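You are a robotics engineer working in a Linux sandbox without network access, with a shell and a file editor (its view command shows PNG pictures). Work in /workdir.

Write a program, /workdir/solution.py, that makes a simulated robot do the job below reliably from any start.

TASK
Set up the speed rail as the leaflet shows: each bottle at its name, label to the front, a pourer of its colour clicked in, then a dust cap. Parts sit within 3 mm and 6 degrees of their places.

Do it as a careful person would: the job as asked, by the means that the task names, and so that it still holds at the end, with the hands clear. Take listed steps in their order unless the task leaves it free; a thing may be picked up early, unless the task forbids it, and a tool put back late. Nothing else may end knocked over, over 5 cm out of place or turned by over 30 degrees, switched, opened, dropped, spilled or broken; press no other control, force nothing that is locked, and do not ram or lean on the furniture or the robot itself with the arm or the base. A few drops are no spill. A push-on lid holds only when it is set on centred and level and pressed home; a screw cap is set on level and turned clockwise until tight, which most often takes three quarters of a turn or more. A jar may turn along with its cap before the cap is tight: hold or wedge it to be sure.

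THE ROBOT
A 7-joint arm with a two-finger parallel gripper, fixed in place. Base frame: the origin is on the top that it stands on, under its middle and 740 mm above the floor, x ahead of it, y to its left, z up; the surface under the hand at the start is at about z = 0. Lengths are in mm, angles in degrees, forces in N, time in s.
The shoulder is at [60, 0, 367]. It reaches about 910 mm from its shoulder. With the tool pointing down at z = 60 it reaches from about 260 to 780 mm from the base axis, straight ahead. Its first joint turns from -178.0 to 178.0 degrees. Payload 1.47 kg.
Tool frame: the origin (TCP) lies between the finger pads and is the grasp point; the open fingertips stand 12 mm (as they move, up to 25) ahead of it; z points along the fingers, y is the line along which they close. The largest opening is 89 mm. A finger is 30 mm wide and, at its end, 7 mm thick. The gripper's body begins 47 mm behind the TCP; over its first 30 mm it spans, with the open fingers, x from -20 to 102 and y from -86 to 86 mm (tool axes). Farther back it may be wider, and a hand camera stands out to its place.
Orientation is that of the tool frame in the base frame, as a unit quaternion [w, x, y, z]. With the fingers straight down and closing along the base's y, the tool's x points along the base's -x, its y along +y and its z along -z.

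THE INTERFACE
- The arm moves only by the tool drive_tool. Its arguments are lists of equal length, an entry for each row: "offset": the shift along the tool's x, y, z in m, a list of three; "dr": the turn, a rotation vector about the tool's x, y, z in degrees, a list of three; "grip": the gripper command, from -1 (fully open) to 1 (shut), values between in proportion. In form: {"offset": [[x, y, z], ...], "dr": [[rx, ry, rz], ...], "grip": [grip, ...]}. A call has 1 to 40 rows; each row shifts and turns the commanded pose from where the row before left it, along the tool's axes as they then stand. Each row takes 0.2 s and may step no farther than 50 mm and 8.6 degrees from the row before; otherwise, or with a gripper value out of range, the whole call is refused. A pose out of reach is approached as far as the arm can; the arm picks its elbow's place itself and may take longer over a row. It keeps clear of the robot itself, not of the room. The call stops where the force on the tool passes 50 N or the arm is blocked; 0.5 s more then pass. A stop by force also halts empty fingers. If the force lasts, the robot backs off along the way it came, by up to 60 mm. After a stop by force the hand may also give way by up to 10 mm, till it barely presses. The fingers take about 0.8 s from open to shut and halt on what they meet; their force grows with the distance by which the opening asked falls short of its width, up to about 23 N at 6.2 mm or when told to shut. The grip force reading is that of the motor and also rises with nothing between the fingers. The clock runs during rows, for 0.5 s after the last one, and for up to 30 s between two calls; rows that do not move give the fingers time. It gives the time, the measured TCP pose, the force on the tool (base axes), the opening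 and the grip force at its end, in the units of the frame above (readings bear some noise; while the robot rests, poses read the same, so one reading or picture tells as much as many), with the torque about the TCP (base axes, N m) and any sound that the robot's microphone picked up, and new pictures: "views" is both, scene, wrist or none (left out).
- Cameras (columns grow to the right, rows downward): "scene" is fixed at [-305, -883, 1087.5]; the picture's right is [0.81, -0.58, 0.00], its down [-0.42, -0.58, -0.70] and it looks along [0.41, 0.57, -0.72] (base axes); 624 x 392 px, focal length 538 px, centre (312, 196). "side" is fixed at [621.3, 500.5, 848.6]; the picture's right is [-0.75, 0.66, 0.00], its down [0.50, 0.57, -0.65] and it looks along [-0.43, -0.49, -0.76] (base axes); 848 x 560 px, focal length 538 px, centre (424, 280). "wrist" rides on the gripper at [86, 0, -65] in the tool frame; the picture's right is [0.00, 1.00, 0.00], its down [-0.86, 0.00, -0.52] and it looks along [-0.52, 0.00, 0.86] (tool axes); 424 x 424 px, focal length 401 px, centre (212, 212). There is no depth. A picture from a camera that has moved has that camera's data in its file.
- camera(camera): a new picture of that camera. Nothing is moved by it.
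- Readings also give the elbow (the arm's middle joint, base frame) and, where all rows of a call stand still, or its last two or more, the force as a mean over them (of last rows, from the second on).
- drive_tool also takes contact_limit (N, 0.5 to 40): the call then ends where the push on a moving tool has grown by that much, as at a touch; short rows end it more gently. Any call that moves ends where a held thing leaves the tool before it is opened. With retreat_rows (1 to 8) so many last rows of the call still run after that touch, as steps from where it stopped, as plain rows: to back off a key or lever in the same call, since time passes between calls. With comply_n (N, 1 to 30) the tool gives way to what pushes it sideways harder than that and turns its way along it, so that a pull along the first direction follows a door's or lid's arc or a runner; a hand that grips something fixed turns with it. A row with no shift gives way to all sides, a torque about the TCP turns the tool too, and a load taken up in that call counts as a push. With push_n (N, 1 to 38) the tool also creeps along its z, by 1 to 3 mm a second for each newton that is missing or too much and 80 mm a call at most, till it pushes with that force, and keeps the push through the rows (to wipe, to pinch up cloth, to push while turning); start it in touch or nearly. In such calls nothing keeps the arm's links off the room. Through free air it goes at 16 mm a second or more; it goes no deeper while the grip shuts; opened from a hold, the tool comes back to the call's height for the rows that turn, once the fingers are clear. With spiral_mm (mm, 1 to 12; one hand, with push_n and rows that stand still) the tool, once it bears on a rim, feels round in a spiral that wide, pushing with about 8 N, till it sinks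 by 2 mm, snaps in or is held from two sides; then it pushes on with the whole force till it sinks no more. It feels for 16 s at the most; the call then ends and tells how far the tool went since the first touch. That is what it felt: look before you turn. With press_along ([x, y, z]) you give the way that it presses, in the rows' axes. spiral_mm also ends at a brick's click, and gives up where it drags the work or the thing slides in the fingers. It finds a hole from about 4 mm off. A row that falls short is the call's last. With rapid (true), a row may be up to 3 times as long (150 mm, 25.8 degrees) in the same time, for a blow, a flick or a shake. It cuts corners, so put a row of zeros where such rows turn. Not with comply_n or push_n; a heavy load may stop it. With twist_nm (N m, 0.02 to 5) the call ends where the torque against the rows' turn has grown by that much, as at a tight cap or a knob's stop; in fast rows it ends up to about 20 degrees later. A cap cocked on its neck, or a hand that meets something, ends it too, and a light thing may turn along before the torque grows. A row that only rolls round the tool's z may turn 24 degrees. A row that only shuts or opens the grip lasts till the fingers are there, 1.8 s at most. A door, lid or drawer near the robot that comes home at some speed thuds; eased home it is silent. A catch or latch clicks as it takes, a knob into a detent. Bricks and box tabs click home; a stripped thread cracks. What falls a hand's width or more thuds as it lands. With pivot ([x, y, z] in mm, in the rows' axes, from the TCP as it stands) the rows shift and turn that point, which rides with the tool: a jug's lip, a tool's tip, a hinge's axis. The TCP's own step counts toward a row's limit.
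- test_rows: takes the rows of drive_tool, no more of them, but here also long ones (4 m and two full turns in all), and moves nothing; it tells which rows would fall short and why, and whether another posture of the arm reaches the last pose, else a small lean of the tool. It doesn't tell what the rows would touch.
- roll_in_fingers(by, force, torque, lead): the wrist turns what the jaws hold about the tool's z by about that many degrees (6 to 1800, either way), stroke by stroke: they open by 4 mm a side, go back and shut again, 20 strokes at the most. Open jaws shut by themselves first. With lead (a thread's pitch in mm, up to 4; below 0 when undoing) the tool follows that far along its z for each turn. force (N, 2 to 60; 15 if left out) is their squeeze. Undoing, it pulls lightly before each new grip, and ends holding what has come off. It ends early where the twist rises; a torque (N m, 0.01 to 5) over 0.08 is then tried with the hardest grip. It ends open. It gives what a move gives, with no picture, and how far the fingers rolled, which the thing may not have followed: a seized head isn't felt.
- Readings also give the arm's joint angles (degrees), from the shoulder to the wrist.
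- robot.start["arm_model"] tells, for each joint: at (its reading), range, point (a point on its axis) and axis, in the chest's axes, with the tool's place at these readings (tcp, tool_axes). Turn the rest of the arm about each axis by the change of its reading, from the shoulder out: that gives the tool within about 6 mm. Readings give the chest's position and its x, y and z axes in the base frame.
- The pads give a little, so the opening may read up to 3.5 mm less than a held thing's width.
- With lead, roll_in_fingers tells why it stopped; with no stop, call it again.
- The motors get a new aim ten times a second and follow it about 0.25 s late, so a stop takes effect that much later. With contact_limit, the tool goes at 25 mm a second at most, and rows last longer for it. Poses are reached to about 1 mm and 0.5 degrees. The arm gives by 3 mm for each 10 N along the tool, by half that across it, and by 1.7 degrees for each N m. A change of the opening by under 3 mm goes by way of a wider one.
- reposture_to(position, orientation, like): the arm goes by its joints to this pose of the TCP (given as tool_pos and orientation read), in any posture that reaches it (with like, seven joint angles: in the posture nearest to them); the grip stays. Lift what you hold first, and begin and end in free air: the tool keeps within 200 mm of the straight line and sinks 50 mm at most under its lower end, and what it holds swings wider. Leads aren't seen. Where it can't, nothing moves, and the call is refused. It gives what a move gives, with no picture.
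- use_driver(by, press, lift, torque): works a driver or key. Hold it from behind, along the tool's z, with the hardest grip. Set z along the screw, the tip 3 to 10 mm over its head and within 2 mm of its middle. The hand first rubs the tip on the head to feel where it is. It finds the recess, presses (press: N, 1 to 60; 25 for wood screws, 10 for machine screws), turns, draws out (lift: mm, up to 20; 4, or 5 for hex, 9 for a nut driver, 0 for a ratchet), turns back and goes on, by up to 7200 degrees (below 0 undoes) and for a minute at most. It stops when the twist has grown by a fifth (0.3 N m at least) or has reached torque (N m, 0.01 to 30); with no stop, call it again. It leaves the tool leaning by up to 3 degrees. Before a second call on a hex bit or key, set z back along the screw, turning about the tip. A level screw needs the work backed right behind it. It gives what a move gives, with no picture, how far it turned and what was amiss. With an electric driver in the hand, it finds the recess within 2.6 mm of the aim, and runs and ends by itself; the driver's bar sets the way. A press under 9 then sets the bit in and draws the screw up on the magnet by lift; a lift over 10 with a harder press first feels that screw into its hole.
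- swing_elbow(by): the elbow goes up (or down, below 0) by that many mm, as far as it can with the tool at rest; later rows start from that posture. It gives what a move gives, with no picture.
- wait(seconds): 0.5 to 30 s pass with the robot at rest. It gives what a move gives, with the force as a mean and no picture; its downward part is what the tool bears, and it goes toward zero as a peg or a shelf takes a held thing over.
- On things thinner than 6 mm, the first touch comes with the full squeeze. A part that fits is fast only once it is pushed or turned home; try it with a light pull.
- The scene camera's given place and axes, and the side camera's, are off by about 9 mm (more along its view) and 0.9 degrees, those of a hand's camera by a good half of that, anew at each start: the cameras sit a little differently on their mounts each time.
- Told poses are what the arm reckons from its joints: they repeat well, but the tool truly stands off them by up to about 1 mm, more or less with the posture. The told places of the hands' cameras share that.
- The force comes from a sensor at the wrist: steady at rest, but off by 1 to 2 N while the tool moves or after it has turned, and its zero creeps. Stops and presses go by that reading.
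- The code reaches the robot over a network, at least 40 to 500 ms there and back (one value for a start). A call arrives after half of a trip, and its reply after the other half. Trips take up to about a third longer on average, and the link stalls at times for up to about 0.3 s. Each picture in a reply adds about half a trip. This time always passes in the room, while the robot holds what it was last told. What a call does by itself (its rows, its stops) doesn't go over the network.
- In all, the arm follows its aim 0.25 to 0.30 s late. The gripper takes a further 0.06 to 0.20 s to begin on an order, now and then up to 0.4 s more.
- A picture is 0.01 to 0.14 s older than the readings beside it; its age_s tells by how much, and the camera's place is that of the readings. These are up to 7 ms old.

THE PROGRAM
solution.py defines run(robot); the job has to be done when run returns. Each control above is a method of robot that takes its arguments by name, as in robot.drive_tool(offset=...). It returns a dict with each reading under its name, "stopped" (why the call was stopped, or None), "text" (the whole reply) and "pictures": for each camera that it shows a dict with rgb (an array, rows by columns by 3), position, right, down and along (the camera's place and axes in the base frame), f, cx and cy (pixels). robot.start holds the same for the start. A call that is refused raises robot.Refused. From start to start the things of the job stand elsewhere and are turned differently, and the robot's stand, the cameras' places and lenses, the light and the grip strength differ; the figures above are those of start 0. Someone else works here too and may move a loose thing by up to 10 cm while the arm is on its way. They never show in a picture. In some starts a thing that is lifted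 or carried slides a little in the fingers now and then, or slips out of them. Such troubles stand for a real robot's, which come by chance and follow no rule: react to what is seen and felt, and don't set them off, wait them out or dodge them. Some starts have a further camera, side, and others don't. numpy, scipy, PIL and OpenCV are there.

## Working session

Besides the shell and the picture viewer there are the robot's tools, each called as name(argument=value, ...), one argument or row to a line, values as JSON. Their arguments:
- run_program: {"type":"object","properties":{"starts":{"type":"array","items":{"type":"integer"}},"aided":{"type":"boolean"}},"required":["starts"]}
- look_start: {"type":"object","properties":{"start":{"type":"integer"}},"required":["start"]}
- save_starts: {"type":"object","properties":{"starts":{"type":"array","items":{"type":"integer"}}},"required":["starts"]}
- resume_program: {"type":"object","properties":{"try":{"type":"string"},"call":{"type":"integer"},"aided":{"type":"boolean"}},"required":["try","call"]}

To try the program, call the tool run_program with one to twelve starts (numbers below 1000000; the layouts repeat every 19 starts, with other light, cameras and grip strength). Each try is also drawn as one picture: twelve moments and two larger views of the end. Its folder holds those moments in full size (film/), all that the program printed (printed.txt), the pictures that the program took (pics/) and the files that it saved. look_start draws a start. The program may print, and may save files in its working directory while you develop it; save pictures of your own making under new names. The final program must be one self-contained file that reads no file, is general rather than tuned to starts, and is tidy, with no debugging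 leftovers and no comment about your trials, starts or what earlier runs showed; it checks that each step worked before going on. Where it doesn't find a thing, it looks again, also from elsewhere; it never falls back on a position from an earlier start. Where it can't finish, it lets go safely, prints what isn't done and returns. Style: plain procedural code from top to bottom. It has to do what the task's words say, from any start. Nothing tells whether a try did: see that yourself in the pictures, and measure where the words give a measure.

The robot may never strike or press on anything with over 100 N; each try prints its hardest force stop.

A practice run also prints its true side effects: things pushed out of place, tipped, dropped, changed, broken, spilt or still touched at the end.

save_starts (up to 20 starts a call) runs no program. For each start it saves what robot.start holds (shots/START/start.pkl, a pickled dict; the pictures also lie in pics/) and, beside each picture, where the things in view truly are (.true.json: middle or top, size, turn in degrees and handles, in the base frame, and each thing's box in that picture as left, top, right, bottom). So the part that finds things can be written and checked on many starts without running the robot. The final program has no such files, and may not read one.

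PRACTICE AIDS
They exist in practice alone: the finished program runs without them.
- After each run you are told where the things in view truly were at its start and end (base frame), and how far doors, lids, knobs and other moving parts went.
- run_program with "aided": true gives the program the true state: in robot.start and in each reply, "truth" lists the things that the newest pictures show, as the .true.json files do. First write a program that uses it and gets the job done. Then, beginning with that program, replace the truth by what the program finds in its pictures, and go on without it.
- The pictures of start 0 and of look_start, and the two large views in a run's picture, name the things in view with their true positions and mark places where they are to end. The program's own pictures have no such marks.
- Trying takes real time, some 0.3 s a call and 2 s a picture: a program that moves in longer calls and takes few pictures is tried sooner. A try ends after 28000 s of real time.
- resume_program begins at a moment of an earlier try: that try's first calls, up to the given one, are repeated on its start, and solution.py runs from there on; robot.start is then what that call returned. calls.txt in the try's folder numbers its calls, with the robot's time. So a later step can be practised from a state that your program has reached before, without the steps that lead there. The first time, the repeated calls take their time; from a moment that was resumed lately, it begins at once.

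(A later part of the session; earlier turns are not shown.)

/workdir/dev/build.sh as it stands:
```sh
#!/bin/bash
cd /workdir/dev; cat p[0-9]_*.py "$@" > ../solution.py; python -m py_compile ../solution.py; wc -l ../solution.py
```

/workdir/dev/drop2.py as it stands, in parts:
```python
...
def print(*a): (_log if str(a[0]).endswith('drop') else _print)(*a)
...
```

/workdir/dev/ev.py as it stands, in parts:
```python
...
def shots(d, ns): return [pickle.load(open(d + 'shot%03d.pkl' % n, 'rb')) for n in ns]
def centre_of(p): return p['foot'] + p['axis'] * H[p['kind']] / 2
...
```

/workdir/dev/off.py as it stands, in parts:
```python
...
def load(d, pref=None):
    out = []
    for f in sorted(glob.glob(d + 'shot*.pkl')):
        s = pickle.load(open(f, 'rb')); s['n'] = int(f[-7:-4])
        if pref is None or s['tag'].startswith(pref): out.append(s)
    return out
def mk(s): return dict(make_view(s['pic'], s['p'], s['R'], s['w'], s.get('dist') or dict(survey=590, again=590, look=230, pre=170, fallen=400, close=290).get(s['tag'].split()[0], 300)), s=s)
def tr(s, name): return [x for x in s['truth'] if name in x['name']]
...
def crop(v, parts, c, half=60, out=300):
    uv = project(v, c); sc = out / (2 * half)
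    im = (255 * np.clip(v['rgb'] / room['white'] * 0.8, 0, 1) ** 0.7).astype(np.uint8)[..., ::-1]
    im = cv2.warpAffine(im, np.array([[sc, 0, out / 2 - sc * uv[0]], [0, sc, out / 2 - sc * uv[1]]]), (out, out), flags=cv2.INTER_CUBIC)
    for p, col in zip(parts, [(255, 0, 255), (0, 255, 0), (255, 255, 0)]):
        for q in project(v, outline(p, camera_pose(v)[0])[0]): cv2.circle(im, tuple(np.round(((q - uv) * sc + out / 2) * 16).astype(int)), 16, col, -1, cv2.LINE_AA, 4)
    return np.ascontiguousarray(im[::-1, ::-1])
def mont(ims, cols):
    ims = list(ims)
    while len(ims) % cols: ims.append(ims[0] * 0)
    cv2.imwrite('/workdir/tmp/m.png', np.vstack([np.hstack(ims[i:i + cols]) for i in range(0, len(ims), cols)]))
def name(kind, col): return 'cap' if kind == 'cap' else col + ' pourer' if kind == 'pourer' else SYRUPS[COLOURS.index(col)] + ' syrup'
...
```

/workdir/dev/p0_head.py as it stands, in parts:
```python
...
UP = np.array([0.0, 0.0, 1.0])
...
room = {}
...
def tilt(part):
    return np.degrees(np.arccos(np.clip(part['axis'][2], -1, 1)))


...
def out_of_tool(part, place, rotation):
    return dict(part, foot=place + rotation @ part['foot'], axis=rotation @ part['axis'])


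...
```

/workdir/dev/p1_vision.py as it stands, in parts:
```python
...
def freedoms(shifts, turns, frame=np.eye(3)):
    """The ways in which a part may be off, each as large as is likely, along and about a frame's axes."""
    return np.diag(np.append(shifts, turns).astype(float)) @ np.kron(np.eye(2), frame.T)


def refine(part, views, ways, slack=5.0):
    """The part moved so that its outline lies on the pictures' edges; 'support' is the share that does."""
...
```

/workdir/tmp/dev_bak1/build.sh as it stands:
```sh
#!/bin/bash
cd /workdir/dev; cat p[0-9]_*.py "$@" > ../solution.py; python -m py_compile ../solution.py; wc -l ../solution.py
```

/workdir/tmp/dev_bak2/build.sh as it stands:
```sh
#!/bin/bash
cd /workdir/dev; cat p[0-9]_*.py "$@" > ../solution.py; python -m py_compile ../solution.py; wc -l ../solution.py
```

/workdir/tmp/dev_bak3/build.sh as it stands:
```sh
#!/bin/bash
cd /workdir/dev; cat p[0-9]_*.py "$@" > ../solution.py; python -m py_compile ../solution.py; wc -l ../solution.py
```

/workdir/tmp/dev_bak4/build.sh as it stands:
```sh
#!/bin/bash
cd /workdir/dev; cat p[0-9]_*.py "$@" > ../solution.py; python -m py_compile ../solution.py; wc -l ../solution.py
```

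```bash
cd /workdir && dev/build.sh; grep -n "passed\|50 N\|too\|blocked" runs/028_start70/log.txt | cut -c1-250; grep -n "stopped" runs/028_start70/log.txt | grep -v "changed by as" | cut -c1-250; echo; grep -n "fit_part \[, cap, 5\]" runs/028_start70/log.txt; tail -48 runs/028_start70/log.txt | cut -c1-240
```

```text
1504 ../solution.py
11:  129 c55   ! [255.2, 30.9, 164.9] off 5.1 [9, -21, -2, 166, 0, 53, 3] [0.0, -0.4, -3.6] w 26.4 stopped in row 17: the force on the tool changed by as much as was ask  
34:  260 c123   ! [21.2, -519.5, 49.2] off 25.8 [-92, 41, -9, 108, 42, 43, 45] [0.2, -0.2, -4.5] w 49.2 stopped in row 6: the force on the tool changed by as much as was aske  
40:  301 c145   ! [48.2, -519.9, 72.1] off 7.2 [-64, 49, -9, 99, -49, 63, -35] [0.2, 0.0, -3.3] w 50.9 stopped in row 16: the force on the tool changed by as much as was ask  
47:  349 c175   ! [261.3, -39.9, 165.1] off 5.2 [-24, -21, 17, 165, 3, 52, -14] [-0.5, -0.3, -3.3] w 26.4 stopped in row 17: the force on the tool changed by as much as was ask  
61:  398 c209   ! [251.1, 103.2, 164.9] off 5.6 [20, -18, 3, 163, 8, 51, 13] [0.5, -0.4, -3.2] w 26.4 stopped in row 17: the force on the tool changed by as much as was ask  
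75:  450 c244   ! [265.4, -112.4, 165.0] off 5.3 [-25, -15, 3, 161, -9, 50, -19] [-0.6, 0.4, -3.3] w 26.4 stopped in row 17: the force on the tool changed by as much as was ask  
89:  495 c274   ! [247.6, 175.5, 164.6] off 5.2 [39, -11, -3, 157, 12, 49, 23] [-0.6, -0.1, -2.7] w 26.4 stopped in row 17: the force on the tool changed by as much as was ask  
104:  552 c313   ! [270.6, -184.8, 164.4] off 4.8 [-32, -7, -1, 154, -15, 48, -26] [0.1, 0.5, -2.9] w 26.4 stopped in row 17: the force on the tool changed by as much as was ask  
127:  666 c379   ! [277.1, 32.2, 192.5] off 15.9 [1, 12, 4, 133, 1, 86, 2] [-0.1, 0.0, 1.3] w 27.6 stopped in row 3: the force on the tool changed by as much as was aske  
129:  684 c381   ! [270.9, 34.4, 191.7] off 14.3 [2, 11, 4, 135, 1, 86, 2] [0.3, -0.5, 0.7] w 27.6 stopped in row 2: the force on the tool changed by as much as was aske  
134:  689 c387   ! [278.7, 32.6, 192.5] off 16.3 [2, 12, 4, 133, 1, 87, 2] [-0.2, 0.1, 1.2] w 27.6 stopped in row 3: the force on the tool changed by as much as was aske  
136:  708 c389   ! [276.5, 28.3, 192.3] off 16.1 [1, 12, 4, 133, 1, 87, 1] [0.4, 0.6, 2.2] w 27.1 stopped in row 2: the force on the tool changed by as much as was aske  
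141:  713 c395   ! [278.4, 31.9, 192.0] off 15.6 [2, 14, 4, 132, 1, 88, 2] [0.5, 0.3, 0.8] w 27.1 stopped in row 3: the force on the tool changed by as much as was aske  
143:  731 c397   ! [276.3, 27.0, 191.9] off 15.6 [1, 13, 4, 132, 0, 88, 1] [0.3, 0.8, 1.9] w 27.1 stopped in row 2: the force on the tool changed by as much as was aske  
148:  744 c403   ! [359.0, 64.1, 32.4] off 6.8 [19, 21, -5, 151, 72, 17, -154] [-0.4, -0.5, 0.8] w 27.1 stopped in row 16: the force on the tool changed by as much as was ask  
158:  830 c444   ! [411.6, -305.1, 27.9] off 7.4 [-39, 44, -2, 104, 1, 52, -2] [-0.3, 0.1, 0.2] w 66.0 stopped in row 16: the force on the tool changed by as much as was ask  
165:  871 c471   ! [273.7, 32.6, 178.9] off 6.5 [-3, 23, 10, 126, 0, 93, 4] [0.1, 0.4, -0.1] w 27.1 stopped in row 6: the force on the tool changed by as much as was aske  
168:  890 c473   ! [276.9, 35.6, 166.2] off 4.0 [-2, 27, 10, 125, -1, 92, 4] [-0.2, -0.6, -3.5] w 27.1 stopped in row 5: the force on the tool changed by as much as was aske  
190: 1009 c539   ! [280.7, -39.0, 175.4] off 1.8 [-4, 24, 1, 125, -6, 93, -3] [-0.3, -0.2, 0.5] w 27.6 stopped in row 6: the force on the tool changed by as much as was aske  
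192: 1011 c540   ! [280.6, -39.0, 171.1] off 7.7 [-4, 25, 1, 125, -6, 92, -2] [-0.2, -0.1, -4.2] w 27.6 stopped in row 5: the force on the tool changed by as much as was aske  
214: 1121 c597   ! [473.3, 309.1, 26.6] off 6.7 [35, 52, 1, 89, -2, 60, -1] [-0.2, -0.2, 0.3] w 66.0 stopped in row 17: the force on the tool changed by as much as was ask  
221: 1156 c621   ! [270.0, 104.0, 175.9] off 3.2 [4, 25, 11, 124, 7, 92, 9] [0.7, 0.2, -1.6] w 27.6 stopped in row 7: the force on the tool changed by as much as was aske  
223: 1158 c622   ! [270.0, 104.5, 174.3] off 11.0 [4, 25, 11, 124, 7, 92, 9] [-0.2, 0.3, -4.1] w 27.6 stopped in row 5: the force on the tool changed by as much as was aske  
244: 1255 c675   ! [351.3, -171.3, 38.7] off 9.8 [-26, 27, 0, 136, -14, 37, -8] [0.4, 0.1, 0.7] w 12.0 stopped in row 1: the force on the tool passed its limit at 50 N (the   
251: 1290 c693   ! [455.0, -321.4, 27.4] off 7.0 [-36, 50, -1, 92, -1, 58, -6] [-0.1, 0.1, 0.3] w 66.0 stopped in row 16: the force on the tool changed by as much as was ask  
262: 1353 c734   ! [458.5, -334.3, 28.7] off 6.7 [-50, 41, 10, 114, -15, 25, -78] [0.0, 0.0, 0.1] w 27.6 stopped in row 16: the force on the tool changed by as much as was ask  
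270: 1392 c761   ! [285.1, -111.6, 166.2] off 3.8 [-6, 28, -5, 122, -12, 92, -9] [-0.7, 0.0, 0.9] w 27.6 stopped in row 6: the force on the tool changed by as much as was aske snap 
282: 1438 c793   ! [247.2, 176.0, 183.0] off 3.2 [35, -14, 0, 156, 12, 53, 23] [-0.3, 0.1, -2.3] w 27.6 stopped in row 6: the force on the tool changed by as much as was aske snap 
294: 1483 c824   ! [271.3, -185.0, 186.4] off 7.3 [-17, -11, -16, 152, -17, 54, -24] [-0.5, 0.1, -0.2] w 27.6 stopped in row 6: the force on the tool changed by as much as was aske  
295: 1485 c825   ! [271.0, -184.9, 182.2] off 4.6 [-17, -10, -16, 153, -17, 53, -24] [-0.4, 0.2, -2.0] w 27.6 stopped in row 5: the force on the tool changed by as much as was aske snap 
315: 1572 c885   ! [256.7, 32.4, 217.2] off 2.3 [17, -30, -10, 162, -3, 66, 7] [0.3, 0.4, 0.4] w 18.7 stopped in row 14: the force on the tool changed by as much as was ask  
335: 1662 c947   ! [262.1, -39.9, 217.4] off 2.8 [-7, -29, 0, 161, -3, 65, -9] [-0.3, -0.6, 0.6] w 18.7 stopped in row 14: the force on the tool changed by as much as was ask  
346: 1704 c971   ! [91.2, 463.8, 36.7] off 7.2 [72, 36, 3, 123, 65, 35, -144] [0.3, -0.4, -0.2] w 18.7 stopped in row 15: the force on the tool changed by as much as was ask  
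353: 1740 c996   ! [251.5, 104.1, 218.3] off 3.3 [22, -27, 1, 160, 6, 64, 15] [-0.4, -0.6, 0.7] w 18.7 stopped in row 14: the force on the tool changed by as much as was ask  
364: 1779 c1024   ! [266.1, -113.2, 217.0] off 2.4 [-23, -23, 1, 157, -8, 62, -21] [-0.2, -0.3, 0.7] w 18.5 stopped in row 14: the force on the tool changed by as much as was ask  
384: 1887 c1097   ! [269.4, 177.7, 198.7] off 4.3 [24, 25, -1, 118, 18, 97, 11] [0.3, -0.1, 1.2] w 18.7 stopped in row 14: the force on the tool changed by as much as was ask  
244: 1255 c675   ! [351.3, -171.3, 38.7] off 9.8 [-26, 27, 0, 136, -14, 37, -8] [0.4, 0.1, 0.7] w 12.0 stopped in row 1: the force on the tool passed its limit at 50 N (the   

389: 1890 c1100 > fit_part [, cap, 5]
418: 2138 c1246 > fit_part [, cap, 5]
 1887 c1097 lower_to [, -2, 3] -> True
 1887 c1097 bring_home [] -> True
 1890 c1099 let_go [] -> black cap [246.5, 176.1, 176.1] t0 b143 s0.00/0.94
 1890 c1100 is_seen [, black cap [245.8, 176.1, 174.0] t0 b0 s0.00/0.94, 0] -> True
 1890 c1100 > fit_part [, cap, 5]
 1901 c1108 locate [, cap, 5] -> [black cap [406.5, -316.9, 9.3] t92 b54 s0.93/0.92, [v240, v241]]
 1905 c1111 plan_transfer [black cap [430.7, -283.9, 7.6] t88 b-126 s0.93/0.92, 5] -> [[[416.5, -303.2, 31.7], h54/l-27], 18.5, 3.8]
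 1912 c1116   refine pick_up [v243] black cap [431.1, -285.7, 7.6] t88 b-126 s0.87/0.96 moved [0.5, -1.8, 0.0]
 1923 c1122   ! [293.9, -183.5, 271.0] off 0.9 [-23, 18, 4, 115, -22, 106, -16] [0.2, -0.9, 0.1] w 28.1  thud, thud, thud 
 1923 c1122 INJECT cap [293.9, -183.5, 271.0]
 1923 c1122 lemon cap: drop
 1924 c1123   ! [293.9, -183.5, 270.9] off 0.8 [-23, 18, 4, 115, -22, 106, -16] [0.2, -0.7, 0.2] w 36.0  thud 
 1932 c1131 is_seen [, black cap [271.3, -184.8, 174.0] t0 b0 s0.00/0.00, 5] -> False
 1932 c1131 > survey [, 0]
 1936 c1135   CROSS False [[-95.5, -41.4, -1.7, 130.7, -1.7, 62.7, 1.6], [186.5, -347.7, 520.0], h-70/l-28, [-95.5, -41.4, -1.7, 130.7, -1.7, 62.7, 1.6]]
 1950 c1149 parts []
 1950 c1149 > survey [, 1]
 1980 c1165 parts []
 1980 c1165 > survey [, 2]
 1996 c1169   CROSS False [[-80.6, -36.4, -1.2, 142.6, -1.7, 31.9, 1.3], [318.6, -356.0, 480.0], h-54/l-42, [-80.6, -36.4, -1.2, 142.6, -1.7, 31.9, 1.3]]
 2008 c1181 parts [black cap [96.8, 689.1, 28.3] t55 b90 s0.71/0.80]
 2008 c1181   CROSS False [[84.5, -36.4, 1.2, 142.4, 1.8, 32.2, -1.5], [85.9, 723.3, 203.5], h122/l-10, [84.5, -36.4, 1.2, 142.4, 1.8, 32.2, -1.5]]
 2035 c1189   ! [108.6, 716.7, 359.8] off 5.4 [87, 56, 1, 28, -7, 86, 36] [0.3, 0.0, 0.6] w 88.8   REACH
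 2102 c1227 locate [, cap, 5] -> [black cap [300.4, -141.3, 46.1] t93 b94 s0.69/0.67, [v285, v286]]
 2102 c1227 plan_transfer [black cap [297.3, -100.5, 43.7] t87 b-86 s0.69/0.67, 5] -> None
 2102 c1227 plan_rearranging [black cap [297.3, -100.5, 43.7] t87 b-86 s0.69/0.67] -> [[[315.6, -119.7, 65.8], h4/l22], 41, 0.0, False]
 2113 c1230   refine pick_up [v287] black cap [296.2, -100.7, 43.7] t87 b-86 s0.35/0.50 moved [-1.1, -0.1, 0.0]
 2117 c1232 PRINT lemon cap: the fingers did not close on the cap
 2127 c1240 locate [, cap, 5] -> [black cap [284.4, -122.1, 20.7] t141 b140 s0.67/0.67, [v288, v289]]
 2138 c1246 plan_rearranging [black cap [284.4, -122.1, 20.7] t141 b140 s0.67/0.67] -> None
 2138 c1246 > shove [, black cap [284.4, -122.1, 20.7] t141 b140 s0.67/0.67]
 2138 c1246 plan_shove [black cap [284.4, -122.1, 20.7] t141 b140 s0.67/0.67] -> None
 2138 c1246 PRINT lemon cap: the hand can't get at it
 2138 c1246 > fit_part [, cap, 5]
 2145 c1251 > survey [, 0]
 2154 c1254   CROSS False [[-95.3, -41.4, -1.7, 130.9, -1.8, 62.7, 1.6], [186.5, -347.7, 520.0], h-70/l-28, [-95.3, -41.4, -1.7, 130.9, -1.8, 62.7, 1.6]]
 2168 c1268 parts []
 2168 c1268 > survey [, 1]
 2194 c1284 parts []
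 2194 c1284 > survey [, 2]
 2219 c1300 parts [black cap [289.8, 187.1, 8.7] t145 b134 s0.59/0.86]
 2234 c1306 locate [, cap, 5] -> [black cap [260.7, 171.5, 31.2] t40 b70 s0.71/0.63, [v319, v320]]
 2234 c1306 plan_transfer [black cap [260.7, 171.5, 31.2] t40 b70 s0.71/0.63, 5] -> None
 2234 c1306 plan_rearranging [black cap [260.7, 171.5, 31.2] t40 b70 s0.71/0.63] -> None
 2234 c1306 > shove [, black cap [260.7, 171.5, 31.2] t40 b70 s0.71/0.63]
 2234 c1306 plan_shove [black cap [260.7, 171.5, 31.2] t40 b70 s0.71/0.63] -> None
 2234 c1306 PRINT lemon cap: the hand can't get at it
 2242 c1307 PRINT Not done: lemon cap
```

```bash
cd /workdir && tail -90 runs/028_start72/log.txt | grep -v "CROSS\|survey" | cut -c1-240
```

```text
 2687 c1633 parts [black cap [407.2, 501.3, 9.0] t89 b-4 s0.93/0.87, black cap [348.3, 242.3, 9.5] t91 b83 s0.93/0.85, black cap [326.1, 287.6, 9.6] t91 b85 s0.78/0.73]
 2703 c1639 locate [, cap, 0] -> [black cap [326.2, 288.0, 9.0] t92 b87 s0.77/0.87, [v330, v331]]
 2706 c1641 plan_transfer [black cap [328.5, 328.9, 7.3] t88 b-93 s0.77/0.87, 0] -> None
 2706 c1641 plan_rearranging [black cap [328.5, 328.9, 7.3] t88 b-93 s0.77/0.87] -> [[[327.4, 322.3, 30.7], h63/l15], 18.5, 12.0, False]
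 2711 c1644   refine pick_up [v333] black cap [328.1, 326.8, 7.3] t88 b-93 s0.70/0.90 moved [-0.4, -2.1, -0.0]
 2713 c1645   ! [328.2, 320.8, 61.0] off 30.3 [48, 29, 2, 124, -6, 40, -6] [0.4, 0.6, 0.5] w 46.4 stopped in row 2: the force on the tool changed by as much as was aske  
 2713 c1645 PRINT cola cap: the hand met something on its way down to the cap
 2721 c1653 locate [, cap, 0] -> [black cap [328.7, 327.3, 7.6] t88 b-94 s0.74/0.86, [v334, v335]]
 2726 c1656 plan_transfer [black cap [328.7, 327.3, 7.6] t88 b-94 s0.74/0.86, 0] -> None
 2726 c1656 plan_rearranging [black cap [328.7, 327.3, 7.6] t88 b-94 s0.74/0.86] -> None
 2726 c1656 > shove [, black cap [328.7, 327.3, 7.6] t88 b-94 s0.74/0.86]
 2726 c1656 plan_shove [black cap [328.7, 327.3, 7.6] t88 b-94 s0.74/0.86] -> [[353.0, 358.7, 32.2], h90/l30, [-11.7, -48.6, 0.0]]
 2739 c1661   ! [345.0, 313.6, 36.9] off 6.3 [41, 49, 9, 97, -10, 71, -40] [5.7, 4.8, 4.3] w 0.0   
 2740 c1662   ! [345.1, 313.7, 36.7] off 2.9 [41, 49, 8, 96, -10, 72, -40] [4.4, 0.5, 7.8] w 0.0   
 2741 c1663   ! [341.2, 312.6, 88.0] off 5.5 [41, 42, 10, 99, -9, 76, -40] [0.2, 0.0, -0.3] w 0.0   
 2741 c1663 > fit_part [, cap, 0]
 2747 c1669 locate [, cap, 0] -> [black cap [326.8, 305.8, 7.4] t86 b-83 s0.54/0.91, [v337, v338]]
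 2752 c1672 plan_transfer [black cap [326.8, 305.8, 7.4] t86 b-83 s0.54/0.91, 0] -> None
 2752 c1672 plan_rearranging [black cap [326.8, 305.8, 7.4] t86 b-83 s0.54/0.91] -> None
 2752 c1672 > shove [, black cap [326.8, 305.8, 7.4] t86 b-83 s0.54/0.91]
 2752 c1672 plan_shove [black cap [326.8, 305.8, 7.4] t86 b-83 s0.54/0.91] -> [[332.1, 245.2, 28.7], h120/l-0, [7.1, 159.8, 0.0]]
 2771 c1676   ! [331.6, 245.8, 30.6] off 2.0 [28, 28, 10, 137, -8, 26, -73] [-0.1, -0.1, -0.1] w 0.0 stopped in row 2: the force on the tool changed by as much as was aske  
 2793 c1691 locate [, cap, 0] -> [black cap [350.1, 417.0, 9.8] t92 b72 s0.93/0.87, [v342, v343]]
 2795 c1693 plan_transfer [black cap [362.7, 456.0, 8.6] t88 b-108 s0.93/0.87, 0] -> None
 2795 c1693 plan_rearranging [black cap [362.7, 456.0, 8.6] t88 b-108 s0.93/0.87] -> [[[356.3, 436.0, 29.5], h72/l8], 18.5, 0.0, False]
 2801 c1696   refine pick_up [v345] black cap [362.3, 454.5, 8.6] t88 b-108 s0.87/0.92 moved [-0.4, -1.5, -0.0]
 2806 c1699 > set_down [, [5.6, 517.2, 30.3], h170/l8]
 2817 c1704   ! [5.5, 517.2, 29.8] off 6.5 [92, 41, 5, 111, -21, 31, -54] [0.1, 0.2, 0.3] w 18.8 stopped in row 15: the force on the tool changed by as much as was ask  
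 2820 c1706 let_go [] -> black cap [-14.8, 520.8, 8.9] t90 b-10 s0.96/0.90
 2832 c1714 locate [, cap, 0] -> [black cap [406.3, 500.7, 8.7] t88 b-3 s0.93/1.00, [v346, v347]]
 2839 c1719 plan_transfer [black cap [406.3, 500.7, 8.7] t88 b-3 s0.93/1.00, 0] -> None
 2839 c1719 plan_rearranging [black cap [406.3, 500.7, 8.7] t88 b-3 s0.93/1.00] -> [[[426.3, 499.8, 27.7], h177/l-0], 18.5, 0.0, False]
 2844 c1722   refine pick_up [v349] black cap [405.9, 500.9, 8.7] t88 b-3 s0.87/0.87 moved [-0.5, 0.2, -0.0]
 2850 c1725 > set_down [, [380.6, 409.4, 27.2], h-40/l-0]
 2864 c1732   ! [380.6, 408.9, 27.9] off 7.7 [52, 40, 0, 114, 0, 24, 92] [0.0, 0.1, 0.4] w 18.4 stopped in row 15: the force on the tool changed by as much as was ask  
 2867 c1734 let_go [] -> black cap [395.9, 396.1, 10.9] t92 b140 s0.96/0.98
 2876 c1742 locate [, cap, 0] -> [black cap [397.1, 398.1, 9.3] t90 b141 s0.93/0.90, [v350, v351]]
 2880 c1745 plan_transfer [black cap [397.1, 398.1, 9.3] t90 b141 s0.93/0.90, 0] -> [[[375.6, 415.7, 31.7], h-39/l-36], 18.5, -13.6]
 2892 c1753   refine pick_up [v353] black cap [397.2, 397.5, 9.3] t90 b141 s0.87/1.00 moved [0.1, -0.6, 0.0]
 2906 c1761   refine hover [v354] black cap [268.6, 277.6, 220.4] t1 b162 s0.28/1.00 moved [-1.0, 0.1, 0.1]
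 2906 c1761   refine hover [v354] brown pourer [267.6, 279.1, 142.0] t0 b0 s0.81/0.87 moved [-2.5, 1.1, 0.0]
 2911 c1764   ! [289.2, 274.6, 203.4] off 3.0 [33, 19, -3, 121, 33, 83, 25] [0.1, -0.3, 0.6] w 18.8 stopped in row 14: the force on the tool changed by as much as was ask  
 2911 c1764 lower_to [, -2, 3] -> True
 2911 c1764 bring_home [] -> True
 2913 c1766 let_go [] -> black cap [266.9, 279.8, 174.7] t0 b168 s0.28/1.00
 2913 c1767 is_seen [, black cap [267.6, 279.1, 174.0] t0 b0 s0.28/1.00, 0] -> True
 2913 c1767 > fit_part [, cap, 1]
 2924 c1775 locate [, cap, 1] -> [black cap [-14.7, 520.2, 8.2] t91 b-11 s0.93/0.93, [v356, v357]]
 2930 c1779 plan_transfer [black cap [-14.7, 520.2, 8.2] t91 b-11 s0.93/0.93, 1] -> [[[12.6, 515.0, 31.7], h169/l-36], 18.5, -13.6]
 2945 c1788   refine pick_up [v359] black cap [-15.0, 520.7, 8.2] t91 b-11 s0.87/1.00 moved [-0.3, 0.5, 0.0]
 2956 c1794 INJECT cap [170.3, 418.5, 156.0]
 2956 c1794 orange cap: drop
 2973 c1814 parts [black cap [142.4, 427.6, -0.3] t0 b0 s0.87/0.92, black cap [351.7, 241.7, 9.8] t91 b81 s0.95/0.76]
 2991 c1821 locate [, cap, 1] -> [black cap [142.2, 427.2, 1.1] t0 b0 s0.93/1.00, [v368, v369]]
 2991 c1821 plan_transfer [black cap [142.2, 427.2, 1.1] t0 b0 s0.93/1.00, 1] -> [[[142.2, 427.2, 44.1], h78/l18], 18.5, -13.6]
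 2996 c1825   refine pick_up [v370] black cap [142.5, 427.7, 1.1] t0 b0 s0.87/0.92 moved [0.4, 0.5, -0.0]
 3009 c1834   refine hover [v371] black cap [254.7, 208.1, 221.3] t0 b160 s0.49/1.00 moved [0.4, -0.2, 0.6]
 3009 c1834   refine hover [v371] orange pourer [251.7, 206.3, 142.0] t0 b0 s0.66/0.94 moved [-2.5, -1.7, 0.0]
 3014 c1837   ! [251.8, 206.3, 217.2] off 3.0 [35, -18, 2, 153, 17, 57, 39] [-0.2, -0.3, 0.7] w 18.4 stopped in row 15: the force on the tool changed by as much as was ask  
 3014 c1837 lower_to [, -2, 3] -> True
 3014 c1837 bring_home [] -> True
 3016 c1839 let_go [] -> black cap [252.0, 206.2, 174.7] t0 b176 s0.49/1.00
 3016 c1840 is_seen [, black cap [251.7, 206.3, 174.0] t0 b0 s0.49/1.00, 1] -> True
 3016 c1840 > fit_part [, cap, 2]
 3023 c1846 locate [, cap, 2] -> [black cap [351.3, 241.7, 8.9] t89 b82 s0.77/0.91, [v373, v374]]
 3025 c1848 plan_transfer [black cap [351.3, 241.7, 8.9] t89 b82 s0.77/0.91, 2] -> None
 3025 c1848 plan_rearranging [black cap [351.3, 241.7, 8.9] t89 b82 s0.77/0.91] -> None
 3025 c1848 > shove [, black cap [351.3, 241.7, 8.9] t89 b82 s0.77/0.91]
 3025 c1848 plan_shove [black cap [351.3, 241.7, 8.9] t89 b82 s0.77/0.91] -> [[348.5, 229.8, 32.2], h120/l20, [-5.1, 159.9, 0.0]]
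 3063 c1869 locate [, cap, 2] -> [black cap [365.1, 308.5, 8.1] t89 b72 s0.90/0.92, [v378, v379]]
 3066 c1871 plan_transfer [black cap [365.1, 308.5, 8.1] t89 b72 s0.90/0.92, 2] -> None
 3066 c1871 plan_rearranging [black cap [365.1, 308.5, 8.1] t89 b72 s0.90/0.92] -> [[[373.0, 326.6, 29.6], h138/l15], 41, 12.0, False]
 3073 c1875   refine pick_up [v381] black cap [365.4, 308.3, 8.1] t89 b72 s0.84/0.83 moved [0.4, -0.2, 0.0]
 3079 c1878 > set_down [, [7.5, 490.3, 29.8], h70/l15]
 3091 c1884   ! [7.4, 490.9, 30.0] off 7.2 [86, 43, 8, 106, 0, 43, 22] [0.1, -0.1, 0.2] w 44.0 stopped in row 16: the force on the tool changed by as much as was ask  
 3093 c1886 let_go [] -> black cap [-12.3, 491.4, 9.4] t89 b4 s0.93/0.90
 3100 c1893 locate [, cap, 2] -> [black cap [-11.5, 490.1, 7.3] t86 b6 s0.93/0.95, [v382, v383]]
 3106 c1898 plan_transfer [black cap [-11.5, 490.1, 7.3] t86 b6 s0.93/0.95, 2] -> [[[16.0, 493.0, 31.7], h-174/l-36], 18.5, -13.6]
 3119 c1907   refine pick_up [v385] black cap [-11.2, 490.9, 7.3] t86 b6 s0.87/0.95 moved [0.3, 0.8, 0.0]
 3138 c1919   refine hover [v386] black cap [237.7, 137.0, 219.7] t0 b-166 s0.28/1.00 moved [0.1, -0.4, -0.8]
 3138 c1919   refine hover [v386] red pourer [235.0, 136.6, 142.0] t0 b0 s0.80/0.89 moved [-2.8, -0.4, 0.0]
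 3144 c1922   ! [257.1, 130.9, 203.4] off 2.3 [17, 7, -4, 138, 21, 84, 14] [0.2, -0.4, 0.8] w 19.2 stopped in row 14: the force on the tool changed by as much as was ask  
 3144 c1922 lower_to [, -2, 3] -> True
 3144 c1922 bring_home [] -> True
 3146 c1924 let_go [] -> black cap [234.8, 136.1, 174.6] t0 b-84 s0.28/1.00
 3146 c1925 is_seen [, black cap [235.0, 136.6, 174.0] t0 b0 s0.28/1.00, 2] -> True
 3147 c1926 PRINT The speed rail is set up.
```

```bash
cd /workdir && sed -n '238,256p' runs/028_start70/log.txt | cut -c1-240; sed -n '120,126p' runs/028_start70/log.txt | cut -c1-240; python - <<'EOF'
import pickle,glob
last={}
for f in sorted(glob.glob('runs/028_start72/shot*.pkl')):
    s=pickle.load(open(f,'rb'))
    for t in s['truth']:
        if ('syrup' in t['name'] and t['centre'][2]==84) or 'rail' in t['name'] or 'leaf' in t['name']:
            k=t['name']; v=(t.get('centre'),t.get('yaw'))
            if k in last and last[k]!=v and int(f[-7:-4])>200: print(f[-7:-4],s['call'],k,last[k],v)
            last[k]=v
print(s['room']['leaflet'])
EOF
grep -n "shove\|plan_rearr\|INJECT\|PRINT" runs/028_start72/log.txt | tail -42 | head -28 | cut -c1-200
```

```text
 1200 c649   CROSS False [[-95.2, -41.3, -1.7, 130.7, -2.0, 62.7, 1.6], [186.5, -347.7, 520.0], h-70/l-28, [-95.2, -41.3, -1.7, 130.7, -2.0, 62.7, 1.6]]
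 1212 c663 parts [brown pourer [207.5, -378.4, 3.3] t0 b0 s0.87/0.92, blue pourer [330.1, -195.3, 6.1] t67 b85 s0.88/0.76, yellow pourer [306.4, 435.6, 2.4] t0 b0 s0.91/0.88, black cap [233.8, 401.7, 11.8] t0 b0 s0.95/0.96, black cap [271.4
 1240 c669 locate [, pourer, 4] -> [blue pourer [329.4, -196.7, 5.9] t70 b86 s0.90/0.82, [v149, v150]]
 1240 c669 plan_transfer [blue pourer [329.4, -196.7, 5.9] t70 b86 s0.90/0.82, 4] -> None
 1240 c669 plan_rearranging [blue pourer [329.4, -196.7, 5.9] t70 b86 s0.90/0.82] -> [[[346.9, -167.0, 31.4], h-4/l22], 66, 0.0, False]
 1250 c673   refine pick_up [v151] blue pourer [329.7, -196.3, 5.9] t70 b86 s0.86/0.84 moved [0.3, 0.4, 0.0]
 1255 c675   ! [351.3, -171.3, 38.7] off 9.8 [-26, 27, 0, 136, -14, 37, -8] [0.4, 0.1, 0.7] w 12.0 stopped in row 1: the force on the tool passed its limit at 50 N (the   
 1255 c675 PRINT tonic pourer: the fingers did not close on the pourer
 1265 c683 locate [, pourer, 4] -> [blue pourer [323.1, -196.0, 13.5] t90 b85 s0.88/0.82, [v152, v153]]
 1265 c683 plan_transfer [blue pourer [323.1, -196.0, 13.5] t90 b85 s0.88/0.82, 4] -> None
 1265 c683 plan_rearranging [blue pourer [323.1, -196.0, 13.5] t90 b85 s0.88/0.82] -> [[[341.0, -164.3, 27.6], h-5/l22], 66, 0.0, False]
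 1274 c687   refine pick_up [v154] blue pourer [323.9, -196.3, 13.5] t90 b85 s0.86/0.86 moved [0.8, -0.3, 0.0]
 1281 c690 > set_down [, [455.1, -320.2, 27.5], h-30/l22]
 1290 c693   ! [455.0, -321.4, 27.4] off 7.0 [-36, 50, -1, 92, -1, 58, -6] [-0.1, 0.1, 0.3] w 66.0 stopped in row 16: the force on the tool changed by as much as was ask  
 1292 c695 let_go [] -> blue pourer [426.5, -341.5, 13.4] t90 b60 s0.92/0.82
 1299 c701 locate [, pourer, 4] -> [blue pourer [425.9, -342.8, 13.2] t90 b61 s0.89/0.83, [v155, v156]]
 1299 c701 plan_transfer [blue pourer [425.9, -342.8, 13.2] t90 b61 s0.89/0.83, 4] -> [[[437.8, -321.7, 32.3], h-119/l-27], 27.5, 3.8]
 1306 c706   refine pick_up [v157] blue pourer [425.5, -342.5, 13.2] t90 b61 s0.87/0.76 moved [-0.4, 0.4, 0.0]
 1311 c708 PRINT tonic pourer: the fingers did not close on the pourer
  604 c354   CROSS False [[-40.9, -41.7, -0.6, 131.1, -0.8, 62.5, 0.8], [186.5, -347.7, 520.0], h-70/l-28, [-40.9, -41.7, -0.6, 131.1, -0.8, 62.5, 0.8]]
  608 c358 parts [brown pourer [206.8, -378.8, 5.7] t0 b0 s0.88/0.93, orange pourer [364.0, 418.4, 2.1] t0 b0 s0.89/0.94, red pourer [356.2, 86.1, 4.9] t69 b-82 s0.88/0.78, green pourer [314.2, -432.6, 1.8] t0 b0 s0.94/0.89, blue pourer [26
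  642 c364 locate [, pourer, 2] -> [red pourer [356.3, 86.6, 5.2] t68 b-82 s0.88/0.83, [v81, v82]]
  642 c364 plan_transfer [red pourer [356.3, 86.6, 5.2] t68 b-82 s0.88/0.83, 2] -> [[[359.2, 65.1, 32.9], h98/l-15], 27.5, 3.8]
  649 c368   refine pick_up [v83] red pourer [357.0, 86.9, 5.3] t68 b-82 s0.87/0.83 moved [0.6, 0.2, 0.0]
  662 c376   refine hover [v84] red pourer [251.0, 31.5, 174.4] t1 b169 s0.00/0.88 moved [-3.7, -0.2, 1.8]
  662 c376   refine hover [v84] red bottle [256.4, 30.6, 6.0] t0 b0 s0.27/0.93 moved [1.2, -1.0, -0.0]
207 1082 cola syrup bottle ([270.0, 278.0, 84.0], -120.0) ([271.0, 278.0, 84.0], -120.0)
270 1335 berry syrup bottle ([238.0, 137.0, 84.0], -104.0) ([237.0, 136.0, 84.0], -104.0)
294 1464 cola syrup bottle ([271.0, 278.0, 84.0], -120.0) ([270.0, 278.0, 84.0], -120.0)
296 1481 cola syrup bottle ([270.0, 278.0, 84.0], -120.0) ([270.0, 276.0, 84.0], -147.0)
296 1481 orange syrup bottle ([254.0, 207.0, 84.0], -105.0) ([253.0, 206.0, 84.0], -120.0)
304 1523 berry syrup bottle ([237.0, 136.0, 84.0], -104.0) ([236.0, 136.0, 84.0], -104.0)
316 1595 speed rail ([229.0, 102.0, 21.0], -104.0) ([228.0, 102.0, 21.0], -104.0)
316 1595 cola syrup bottle ([270.0, 276.0, 84.0], -147.0) ([269.0, 277.0, 84.0], -146.0)
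316 1595 orange syrup bottle ([253.0, 206.0, 84.0], -120.0) ([252.0, 206.0, 84.0], -120.0)
316 1595 berry syrup bottle ([236.0, 136.0, 84.0], -104.0) ([236.0, 137.0, 84.0], -104.0)
316 1595 lime syrup bottle ([221.0, 67.0, 84.0], -104.0) ([221.0, 67.0, 84.0], -103.0)
319 1610 speed rail ([228.0, 102.0, 21.0], -104.0) ([228.0, 102.0, 21.0], -103.0)
319 1610 cola syrup bottle ([269.0, 277.0, 84.0], -146.0) ([268.0, 277.0, 84.0], -146.0)
319 1610 berry syrup bottle ([236.0, 137.0, 84.0], -104.0) ([235.0, 137.0, 84.0], -103.0)
319 1610 lime syrup bottle ([221.0, 67.0, 84.0], -103.0) ([220.0, 67.0, 84.0], -103.0)
319 1610 tonic syrup bottle ([202.0, -2.0, 84.0], -101.0) ([201.0, -2.0, 84.0], -101.0)
340 1683 cola syrup bottle ([268.0, 277.0, 84.0], -146.0) ([268.0, 279.0, 84.0], -138.0)
(array([440.69894706,  94.37726333, 131.93076882]), array([[ 3.24188825e-04,  5.01565263e-01, -8.65119750e-01],
       [-9.99999947e-01,  1.62601862e-04, -2.80462170e-04],
       [ 0.00000000e+00,  8.65119796e-01,  5.01565289e-01]]), array([222.5, 152.5,   4. ]))
491: 2344 c1421 > shove [, black cap [325.8, 279.4, 1.4] t0 b0 s0.75/0.85]
492: 2344 c1421 plan_shove [black cap [325.8, 279.4, 1.4] t0 b0 s0.75/0.85] -> [[342.3, 315.2, 31.4], h60/l20, [-8.7, -49.2, 0.0]]
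495: 2367 c1435 > shove [, black cap [315.1, 239.7, 0.5] t0 b0 s0.69/0.87]
496: 2367 c1435 plan_shove [black cap [315.1, 239.7, 0.5] t0 b0 s0.69/0.87] -> None
497: 2367 c1435 PRINT orange cap: the hand can't get at it
501: 2384 c1441 > shove [, black cap [315.8, 240.7, 1.9] t0 b0 s0.72/0.77]
502: 2384 c1441 plan_shove [black cap [315.8, 240.7, 1.9] t0 b0 s0.72/0.77] -> [[321.7, 198.6, 31.8], h60/l-20, [8.7, 49.2, 0.0]]
505: 2406 c1456 > shove [, black cap [325.0, 277.9, 1.5] t0 b0 s0.77/0.80]
506: 2406 c1456 plan_shove [black cap [325.0, 277.9, 1.5] t0 b0 s0.77/0.80] -> [[331.9, 249.5, 28.7], h105/l0, [27.8, 157.6, 0.0]]
510: 2436 c1467 > shove [, black cap [325.4, 278.3, 2.4] t0 b0 s0.80/0.88]
511: 2436 c1467 plan_shove [black cap [325.4, 278.3, 2.4] t0 b0 s0.80/0.88] -> [[341.3, 312.2, 30.9], h-75/l-10, [-27.8, -157.6, 0.0]]
515: 2479 c1490 > shove [, black cap [291.4, 142.3, 1.1] t0 b0 s0.83/0.84]
516: 2479 c1490 plan_shove [black cap [291.4, 142.3, 1.1] t0 b0 s0.83/0.84] -> [[294.7, 103.7, 30.5], h-120/l10, [30.8, 84.6, 0.0]]
519: 2510 c1512 > shove [, black cap [308.2, 212.4, 0.6] t0 b0 s0.80/0.84]
520: 2510 c1512 plan_shove [black cap [308.2, 212.4, 0.6] t0 b0 s0.80/0.84] -> [[311.8, 177.0, 30.5], h75/l-10, [8.7, 49.2, 0.0]]
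523: 2537 c1531 > shove [, black cap [319.5, 257.1, 1.7] t0 b0 s0.70/0.85]
524: 2537 c1531 plan_shove [black cap [319.5, 257.1, 1.7] t0 b0 s0.70/0.85] -> [[325.4, 215.0, 31.8], h60/l-20, [8.7, 49.2, 0.0]]
527: 2558 c1545 > shove [, black cap [328.5, 295.4, 0.3] t0 b0 s0.74/0.86]
528: 2558 c1545 plan_shove [black cap [328.5, 295.4, 0.3] t0 b0 s0.74/0.86] -> [[352.8, 321.7, 30.0], h45/l10, [-17.1, -47.0, 0.0]]
532: 2575 c1555 > shove [, black cap [328.5, 295.5, 0.4] t0 b0 s0.75/0.90]
533: 2575 c1555 plan_shove [black cap [328.5, 295.5, 0.4] t0 b0 s0.75/0.90] -> [[340.8, 339.0, 32.2], h105/l30, [-0.0, -50.0, 0.0]]
537: 2602 c1570 > shove [, black cap [321.3, 266.7, 2.0] t0 b0 s0.74/0.85]
538: 2602 c1570 plan_shove [black cap [321.3, 266.7, 2.0] t0 b0 s0.74/0.85] -> [[329.4, 220.7, 32.2], h60/l-30, [8.7, 49.2, 0.0]]
541: 2624 c1584 > shove [, black cap [328.5, 297.6, -0.3] t0 b0 s0.69/0.91]
542: 2624 c1584 plan_shove [black cap [328.5, 297.6, -0.3] t0 b0 s0.69/0.91] -> [[332.6, 256.3, 31.8], h60/l-20, [0.0, 160.0, 0.0]]
551: 2665 c1607 INJECT cap [270.6, 278.3, 299.3]
559: 2706 c1641 plan_rearranging [black cap [328.5, 328.9, 7.3] t88 b-93 s0.77/0.87] -> [[[327.4, 322.3, 30.7], h63/l15], 18.5, 12.0, False]
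562: 2713 c1645 PRINT cola cap: the hand met something on its way down to the cap
```

```bash
cd /workdir && sed -n '125,172p' runs/028_start70/log.txt | cut -c1-200 | grep -v "CROSS\|parts"; cd dev; cat > t66.py <<'EOF'
from ev import *
d = glob.glob('/workdir/runs/%s*/' % sys.argv[1])[0]; ims = []; well = int(sys.argv[2])
for n in map(int, sys.argv[3:]):
    s = shots(d, [n])[0]; room.update(s['room']); v = mk(s); p = out_of_tool(s['load'], s['p'], s['R']); doubt = 3
    seen = refine(p, [v], freedoms([doubt, 0.3, doubt], [0, doubt / 2, 0], s['R']), 7)
    below = room['seated']['bottle' if p['kind'] == 'pourer' else 'pourer', well]; b = refine(below, [v], freedoms([1.5, 1.5, 0.05], [0, 0, 0]), 4)
    t = min(tr(s, name(p['kind'], p['colour'])), key=lambda t: np.linalg.norm(t['centre'] - s['p'])); tb = tr(s, name(below['kind'], below['colour']))[0]
    print(n, 'prior', centre_of(p), 'seen', centre_of(seen), round(tilt(seen), 1), 'truth', t['centre'], t['tilt'], '| below', below['foot'], b['foot'], tb['centre'])
    ims.append(crop(v, [seen, b], p['foot'] + 5 * UP, 150, 420))
mont(ims, 3)
EOF
python t66.py 028_start70 2 84 85 86
```

```text
  662 c376   refine hover [v84] red pourer [251.0, 31.5, 174.4] t1 b169 s0.00/0.88 moved [-3.7, -0.2, 1.8]
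  662 c376   refine hover [v84] red bottle [256.4, 30.6, 6.0] t0 b0 s0.27/0.93 moved [1.2, -1.0, -0.0]
  666 c379   ! [277.1, 32.2, 192.5] off 15.9 [1, 12, 4, 133, 1, 86, 2] [-0.1, 0.0, 1.3] w 27.6 stopped in row 3: the force on the tool changed by as much as was aske  
  683 c380   ! [271.9, 34.1, 192.6] off 5.5 [2, 11, 4, 134, 1, 86, 2] [0.7, -1.4, 7.8] w 27.6   
  684 c381   ! [270.9, 34.4, 191.7] off 14.3 [2, 11, 4, 135, 1, 86, 2] [0.3, -0.5, 0.7] w 27.6 stopped in row 2: the force on the tool changed by as much as was aske  
  684 c381 lower_to [, 7, 4] -> False
  684 c381 bring_home [] -> False
  686 c384   refine hover [v85] red pourer [254.3, 30.4, 173.9] t1 b-165 s0.00/0.86 moved [-1.5, -0.1, 0.8]
  686 c384   refine hover [v85] red bottle [256.4, 30.6, 5.9] t0 b0 s0.28/0.93 moved [-0.1, -0.0, -0.0]
  689 c387   ! [278.7, 32.6, 192.5] off 16.3 [2, 12, 4, 133, 1, 87, 2] [-0.2, 0.1, 1.2] w 27.6 stopped in row 3: the force on the tool changed by as much as was aske  
  706 c388   ! [277.0, 28.0, 192.3] off 4.9 [1, 12, 4, 133, 1, 87, 1] [-0.1, 1.4, 7.3] w 27.1   
  708 c389   ! [276.5, 28.3, 192.3] off 16.1 [1, 12, 4, 133, 1, 87, 1] [0.4, 0.6, 2.2] w 27.1 stopped in row 2: the force on the tool changed by as much as was aske  
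  708 c389 lower_to [, 7, 4] -> False
  708 c389 bring_home [] -> False
  709 c392   refine hover [v86] red pourer [256.4, 29.9, 171.9] t1 b176 s0.00/0.92 moved [1.6, 0.0, -0.6]
  709 c392   refine hover [v86] red bottle [255.7, 30.7, 5.9] t0 b0 s0.27/0.89 moved [-0.7, 0.1, 0.0]
  713 c395   ! [278.4, 31.9, 192.0] off 15.6 [2, 14, 4, 132, 1, 88, 2] [0.5, 0.3, 0.8] w 27.1 stopped in row 3: the force on the tool changed by as much as was aske  
  730 c396   ! [276.5, 27.3, 191.8] off 5.0 [1, 14, 4, 132, 0, 88, 1] [0.1, 1.6, 5.9] w 27.1   
  731 c397   ! [276.3, 27.0, 191.9] off 15.6 [1, 13, 4, 132, 0, 88, 1] [0.3, 0.8, 1.9] w 27.1 stopped in row 2: the force on the tool changed by as much as was aske  
  731 c397 lower_to [, 7, 4] -> False
  731 c397 bring_home [] -> False
  732 c398 PRINT berry pourer: the pourer does not go in
  734 c399 > set_down [, [359.6, 65.6, 32.8], h98/l-15]
  744 c403   ! [359.0, 64.1, 32.4] off 6.8 [19, 21, -5, 151, 72, 17, -154] [-0.4, -0.5, 0.8] w 27.1 stopped in row 16: the force on the tool changed by as much as was ask  
  746 c405 let_go [] -> red pourer [356.7, 81.9, 2.4] t70 b-83 s0.00/0.92
  749 c407 > survey [, 0]
  801 c431 locate [, pourer, 2] -> [red pourer [356.7, 83.0, 13.3] t89 b-82 s0.90/0.83, [v95, v96]]
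  801 c431 plan_transfer [red pourer [356.7, 83.0, 13.3] t89 b-82 s0.90/0.83, 2] -> [[[359.9, 58.9, 32.7], h98/l-27], 27.5, 3.8]
  801 c431 plan_rearranging [red pourer [356.7, 83.0, 13.3] t89 b-82 s0.90/0.83] -> [[[356.8, 49.7, 27.9], h8/l22], 66, 0.0, False]
  810 c435   refine pick_up [v97] red pourer [356.1, 83.2, 13.3] t89 b-82 s0.86/0.78 moved [-0.6, 0.2, 0.0]
  816 c438 > set_down [, [411.6, -305.6, 27.5], h-40/l22]
  830 c444   ! [411.6, -305.1, 27.9] off 7.4 [-39, 44, -2, 104, 1, 52, -2] [-0.3, 0.1, 0.2] w 66.0 stopped in row 16: the force on the tool changed by as much as was ask  
  833 c446 let_go [] -> red pourer [436.2, -281.8, 13.2] t88 b-129 s0.93/0.82
  841 c453 locate [, pourer, 2] -> [red pourer [435.1, -282.1, 12.6] t89 b-128 s0.90/0.81, [v98, v99]]
  841 c453 plan_transfer [red pourer [435.1, -282.1, 12.6] t89 b-128 s0.90/0.81, 2] -> [[[420.0, -301.1, 32.1], h52/l-27], 27.5, 3.8]
  852 c459   refine pick_up [v100] red pourer [435.6, -282.5, 12.6] t89 b-128 s0.87/0.81 moved [0.5, -0.5, 0.0]
  867 c468   refine hover [v101] red pourer [256.2, 30.6, 172.3] t0 b117 s0.00/0.99 moved [-0.0, -0.3, -0.3]
  867 c468   refine hover [v101] red bottle [255.6, 30.9, 5.9] t0 b0 s0.23/0.86 moved [-0.1, 0.2, -0.0]
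  871 c471   ! [273.7, 32.6, 178.9] off 6.5 [-3, 23, 10, 126, 0, 93, 4] [0.1, 0.4, -0.1] w 27.1 stopped in row 6: the force on the tool changed by as much as was aske  
  888 c472   ! [277.1, 36.4, 170.5] off 9.8 [-2, 26, 10, 125, -1, 93, 4] [-1.5, -0.9, 7.6] w 27.1   
  888 c472 lower_to [, 7, 4] -> True
  890 c473   ! [276.9, 35.6, 166.2] off 4.0 [-2, 27, 10, 125, -1, 92, 4] [-0.2, -0.6, -3.5] w 27.1 stopped in row 5: the force on the tool changed by as much as was aske  
  891 c474   ! [278.1, 35.8, 165.8] off 5.6 [-2, 27, 10, 124, -1, 93, 4] [-1.3, -1.2, 17.6] w 27.1  snap 
  891 c474 bring_home [] -> True
  894 c476   ! [277.6, 36.7, 216.4] off 4.5 [-2, 19, 10, 125, 0, 99, 4] [-0.2, 0.5, 0.3] w 43.2   
  894 c476 let_go [] -> red pourer [259.3, 33.6, 142.6] t2 b19 s0.00/0.99
84 prior [254.57  31.82 205.65] seen [250.72  31.56 207.44] 0.5 truth [254.0, 32.0, 206.0] 6 | below [255.22  31.62   5.99] [256.42  30.59   5.96] [256.0, 31.0, 84.0]
85 prior [255.86  30.34 206.03] seen [253.91  30.27 206.86] 0.7 truth [259.0, 31.0, 204.0] 7 | below [256.42  30.59   5.96] [256.36  30.57   5.92] [256.0, 31.0, 84.0]
86 prior [254.79  29.99 205.47] seen [255.53  29.94 204.9 ] 1.4 truth [260.0, 30.0, 202.0] 7 | below [256.36  30.57   5.92] [255.7   30.7    5.92] [256.0, 31.0, 84.0]
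```

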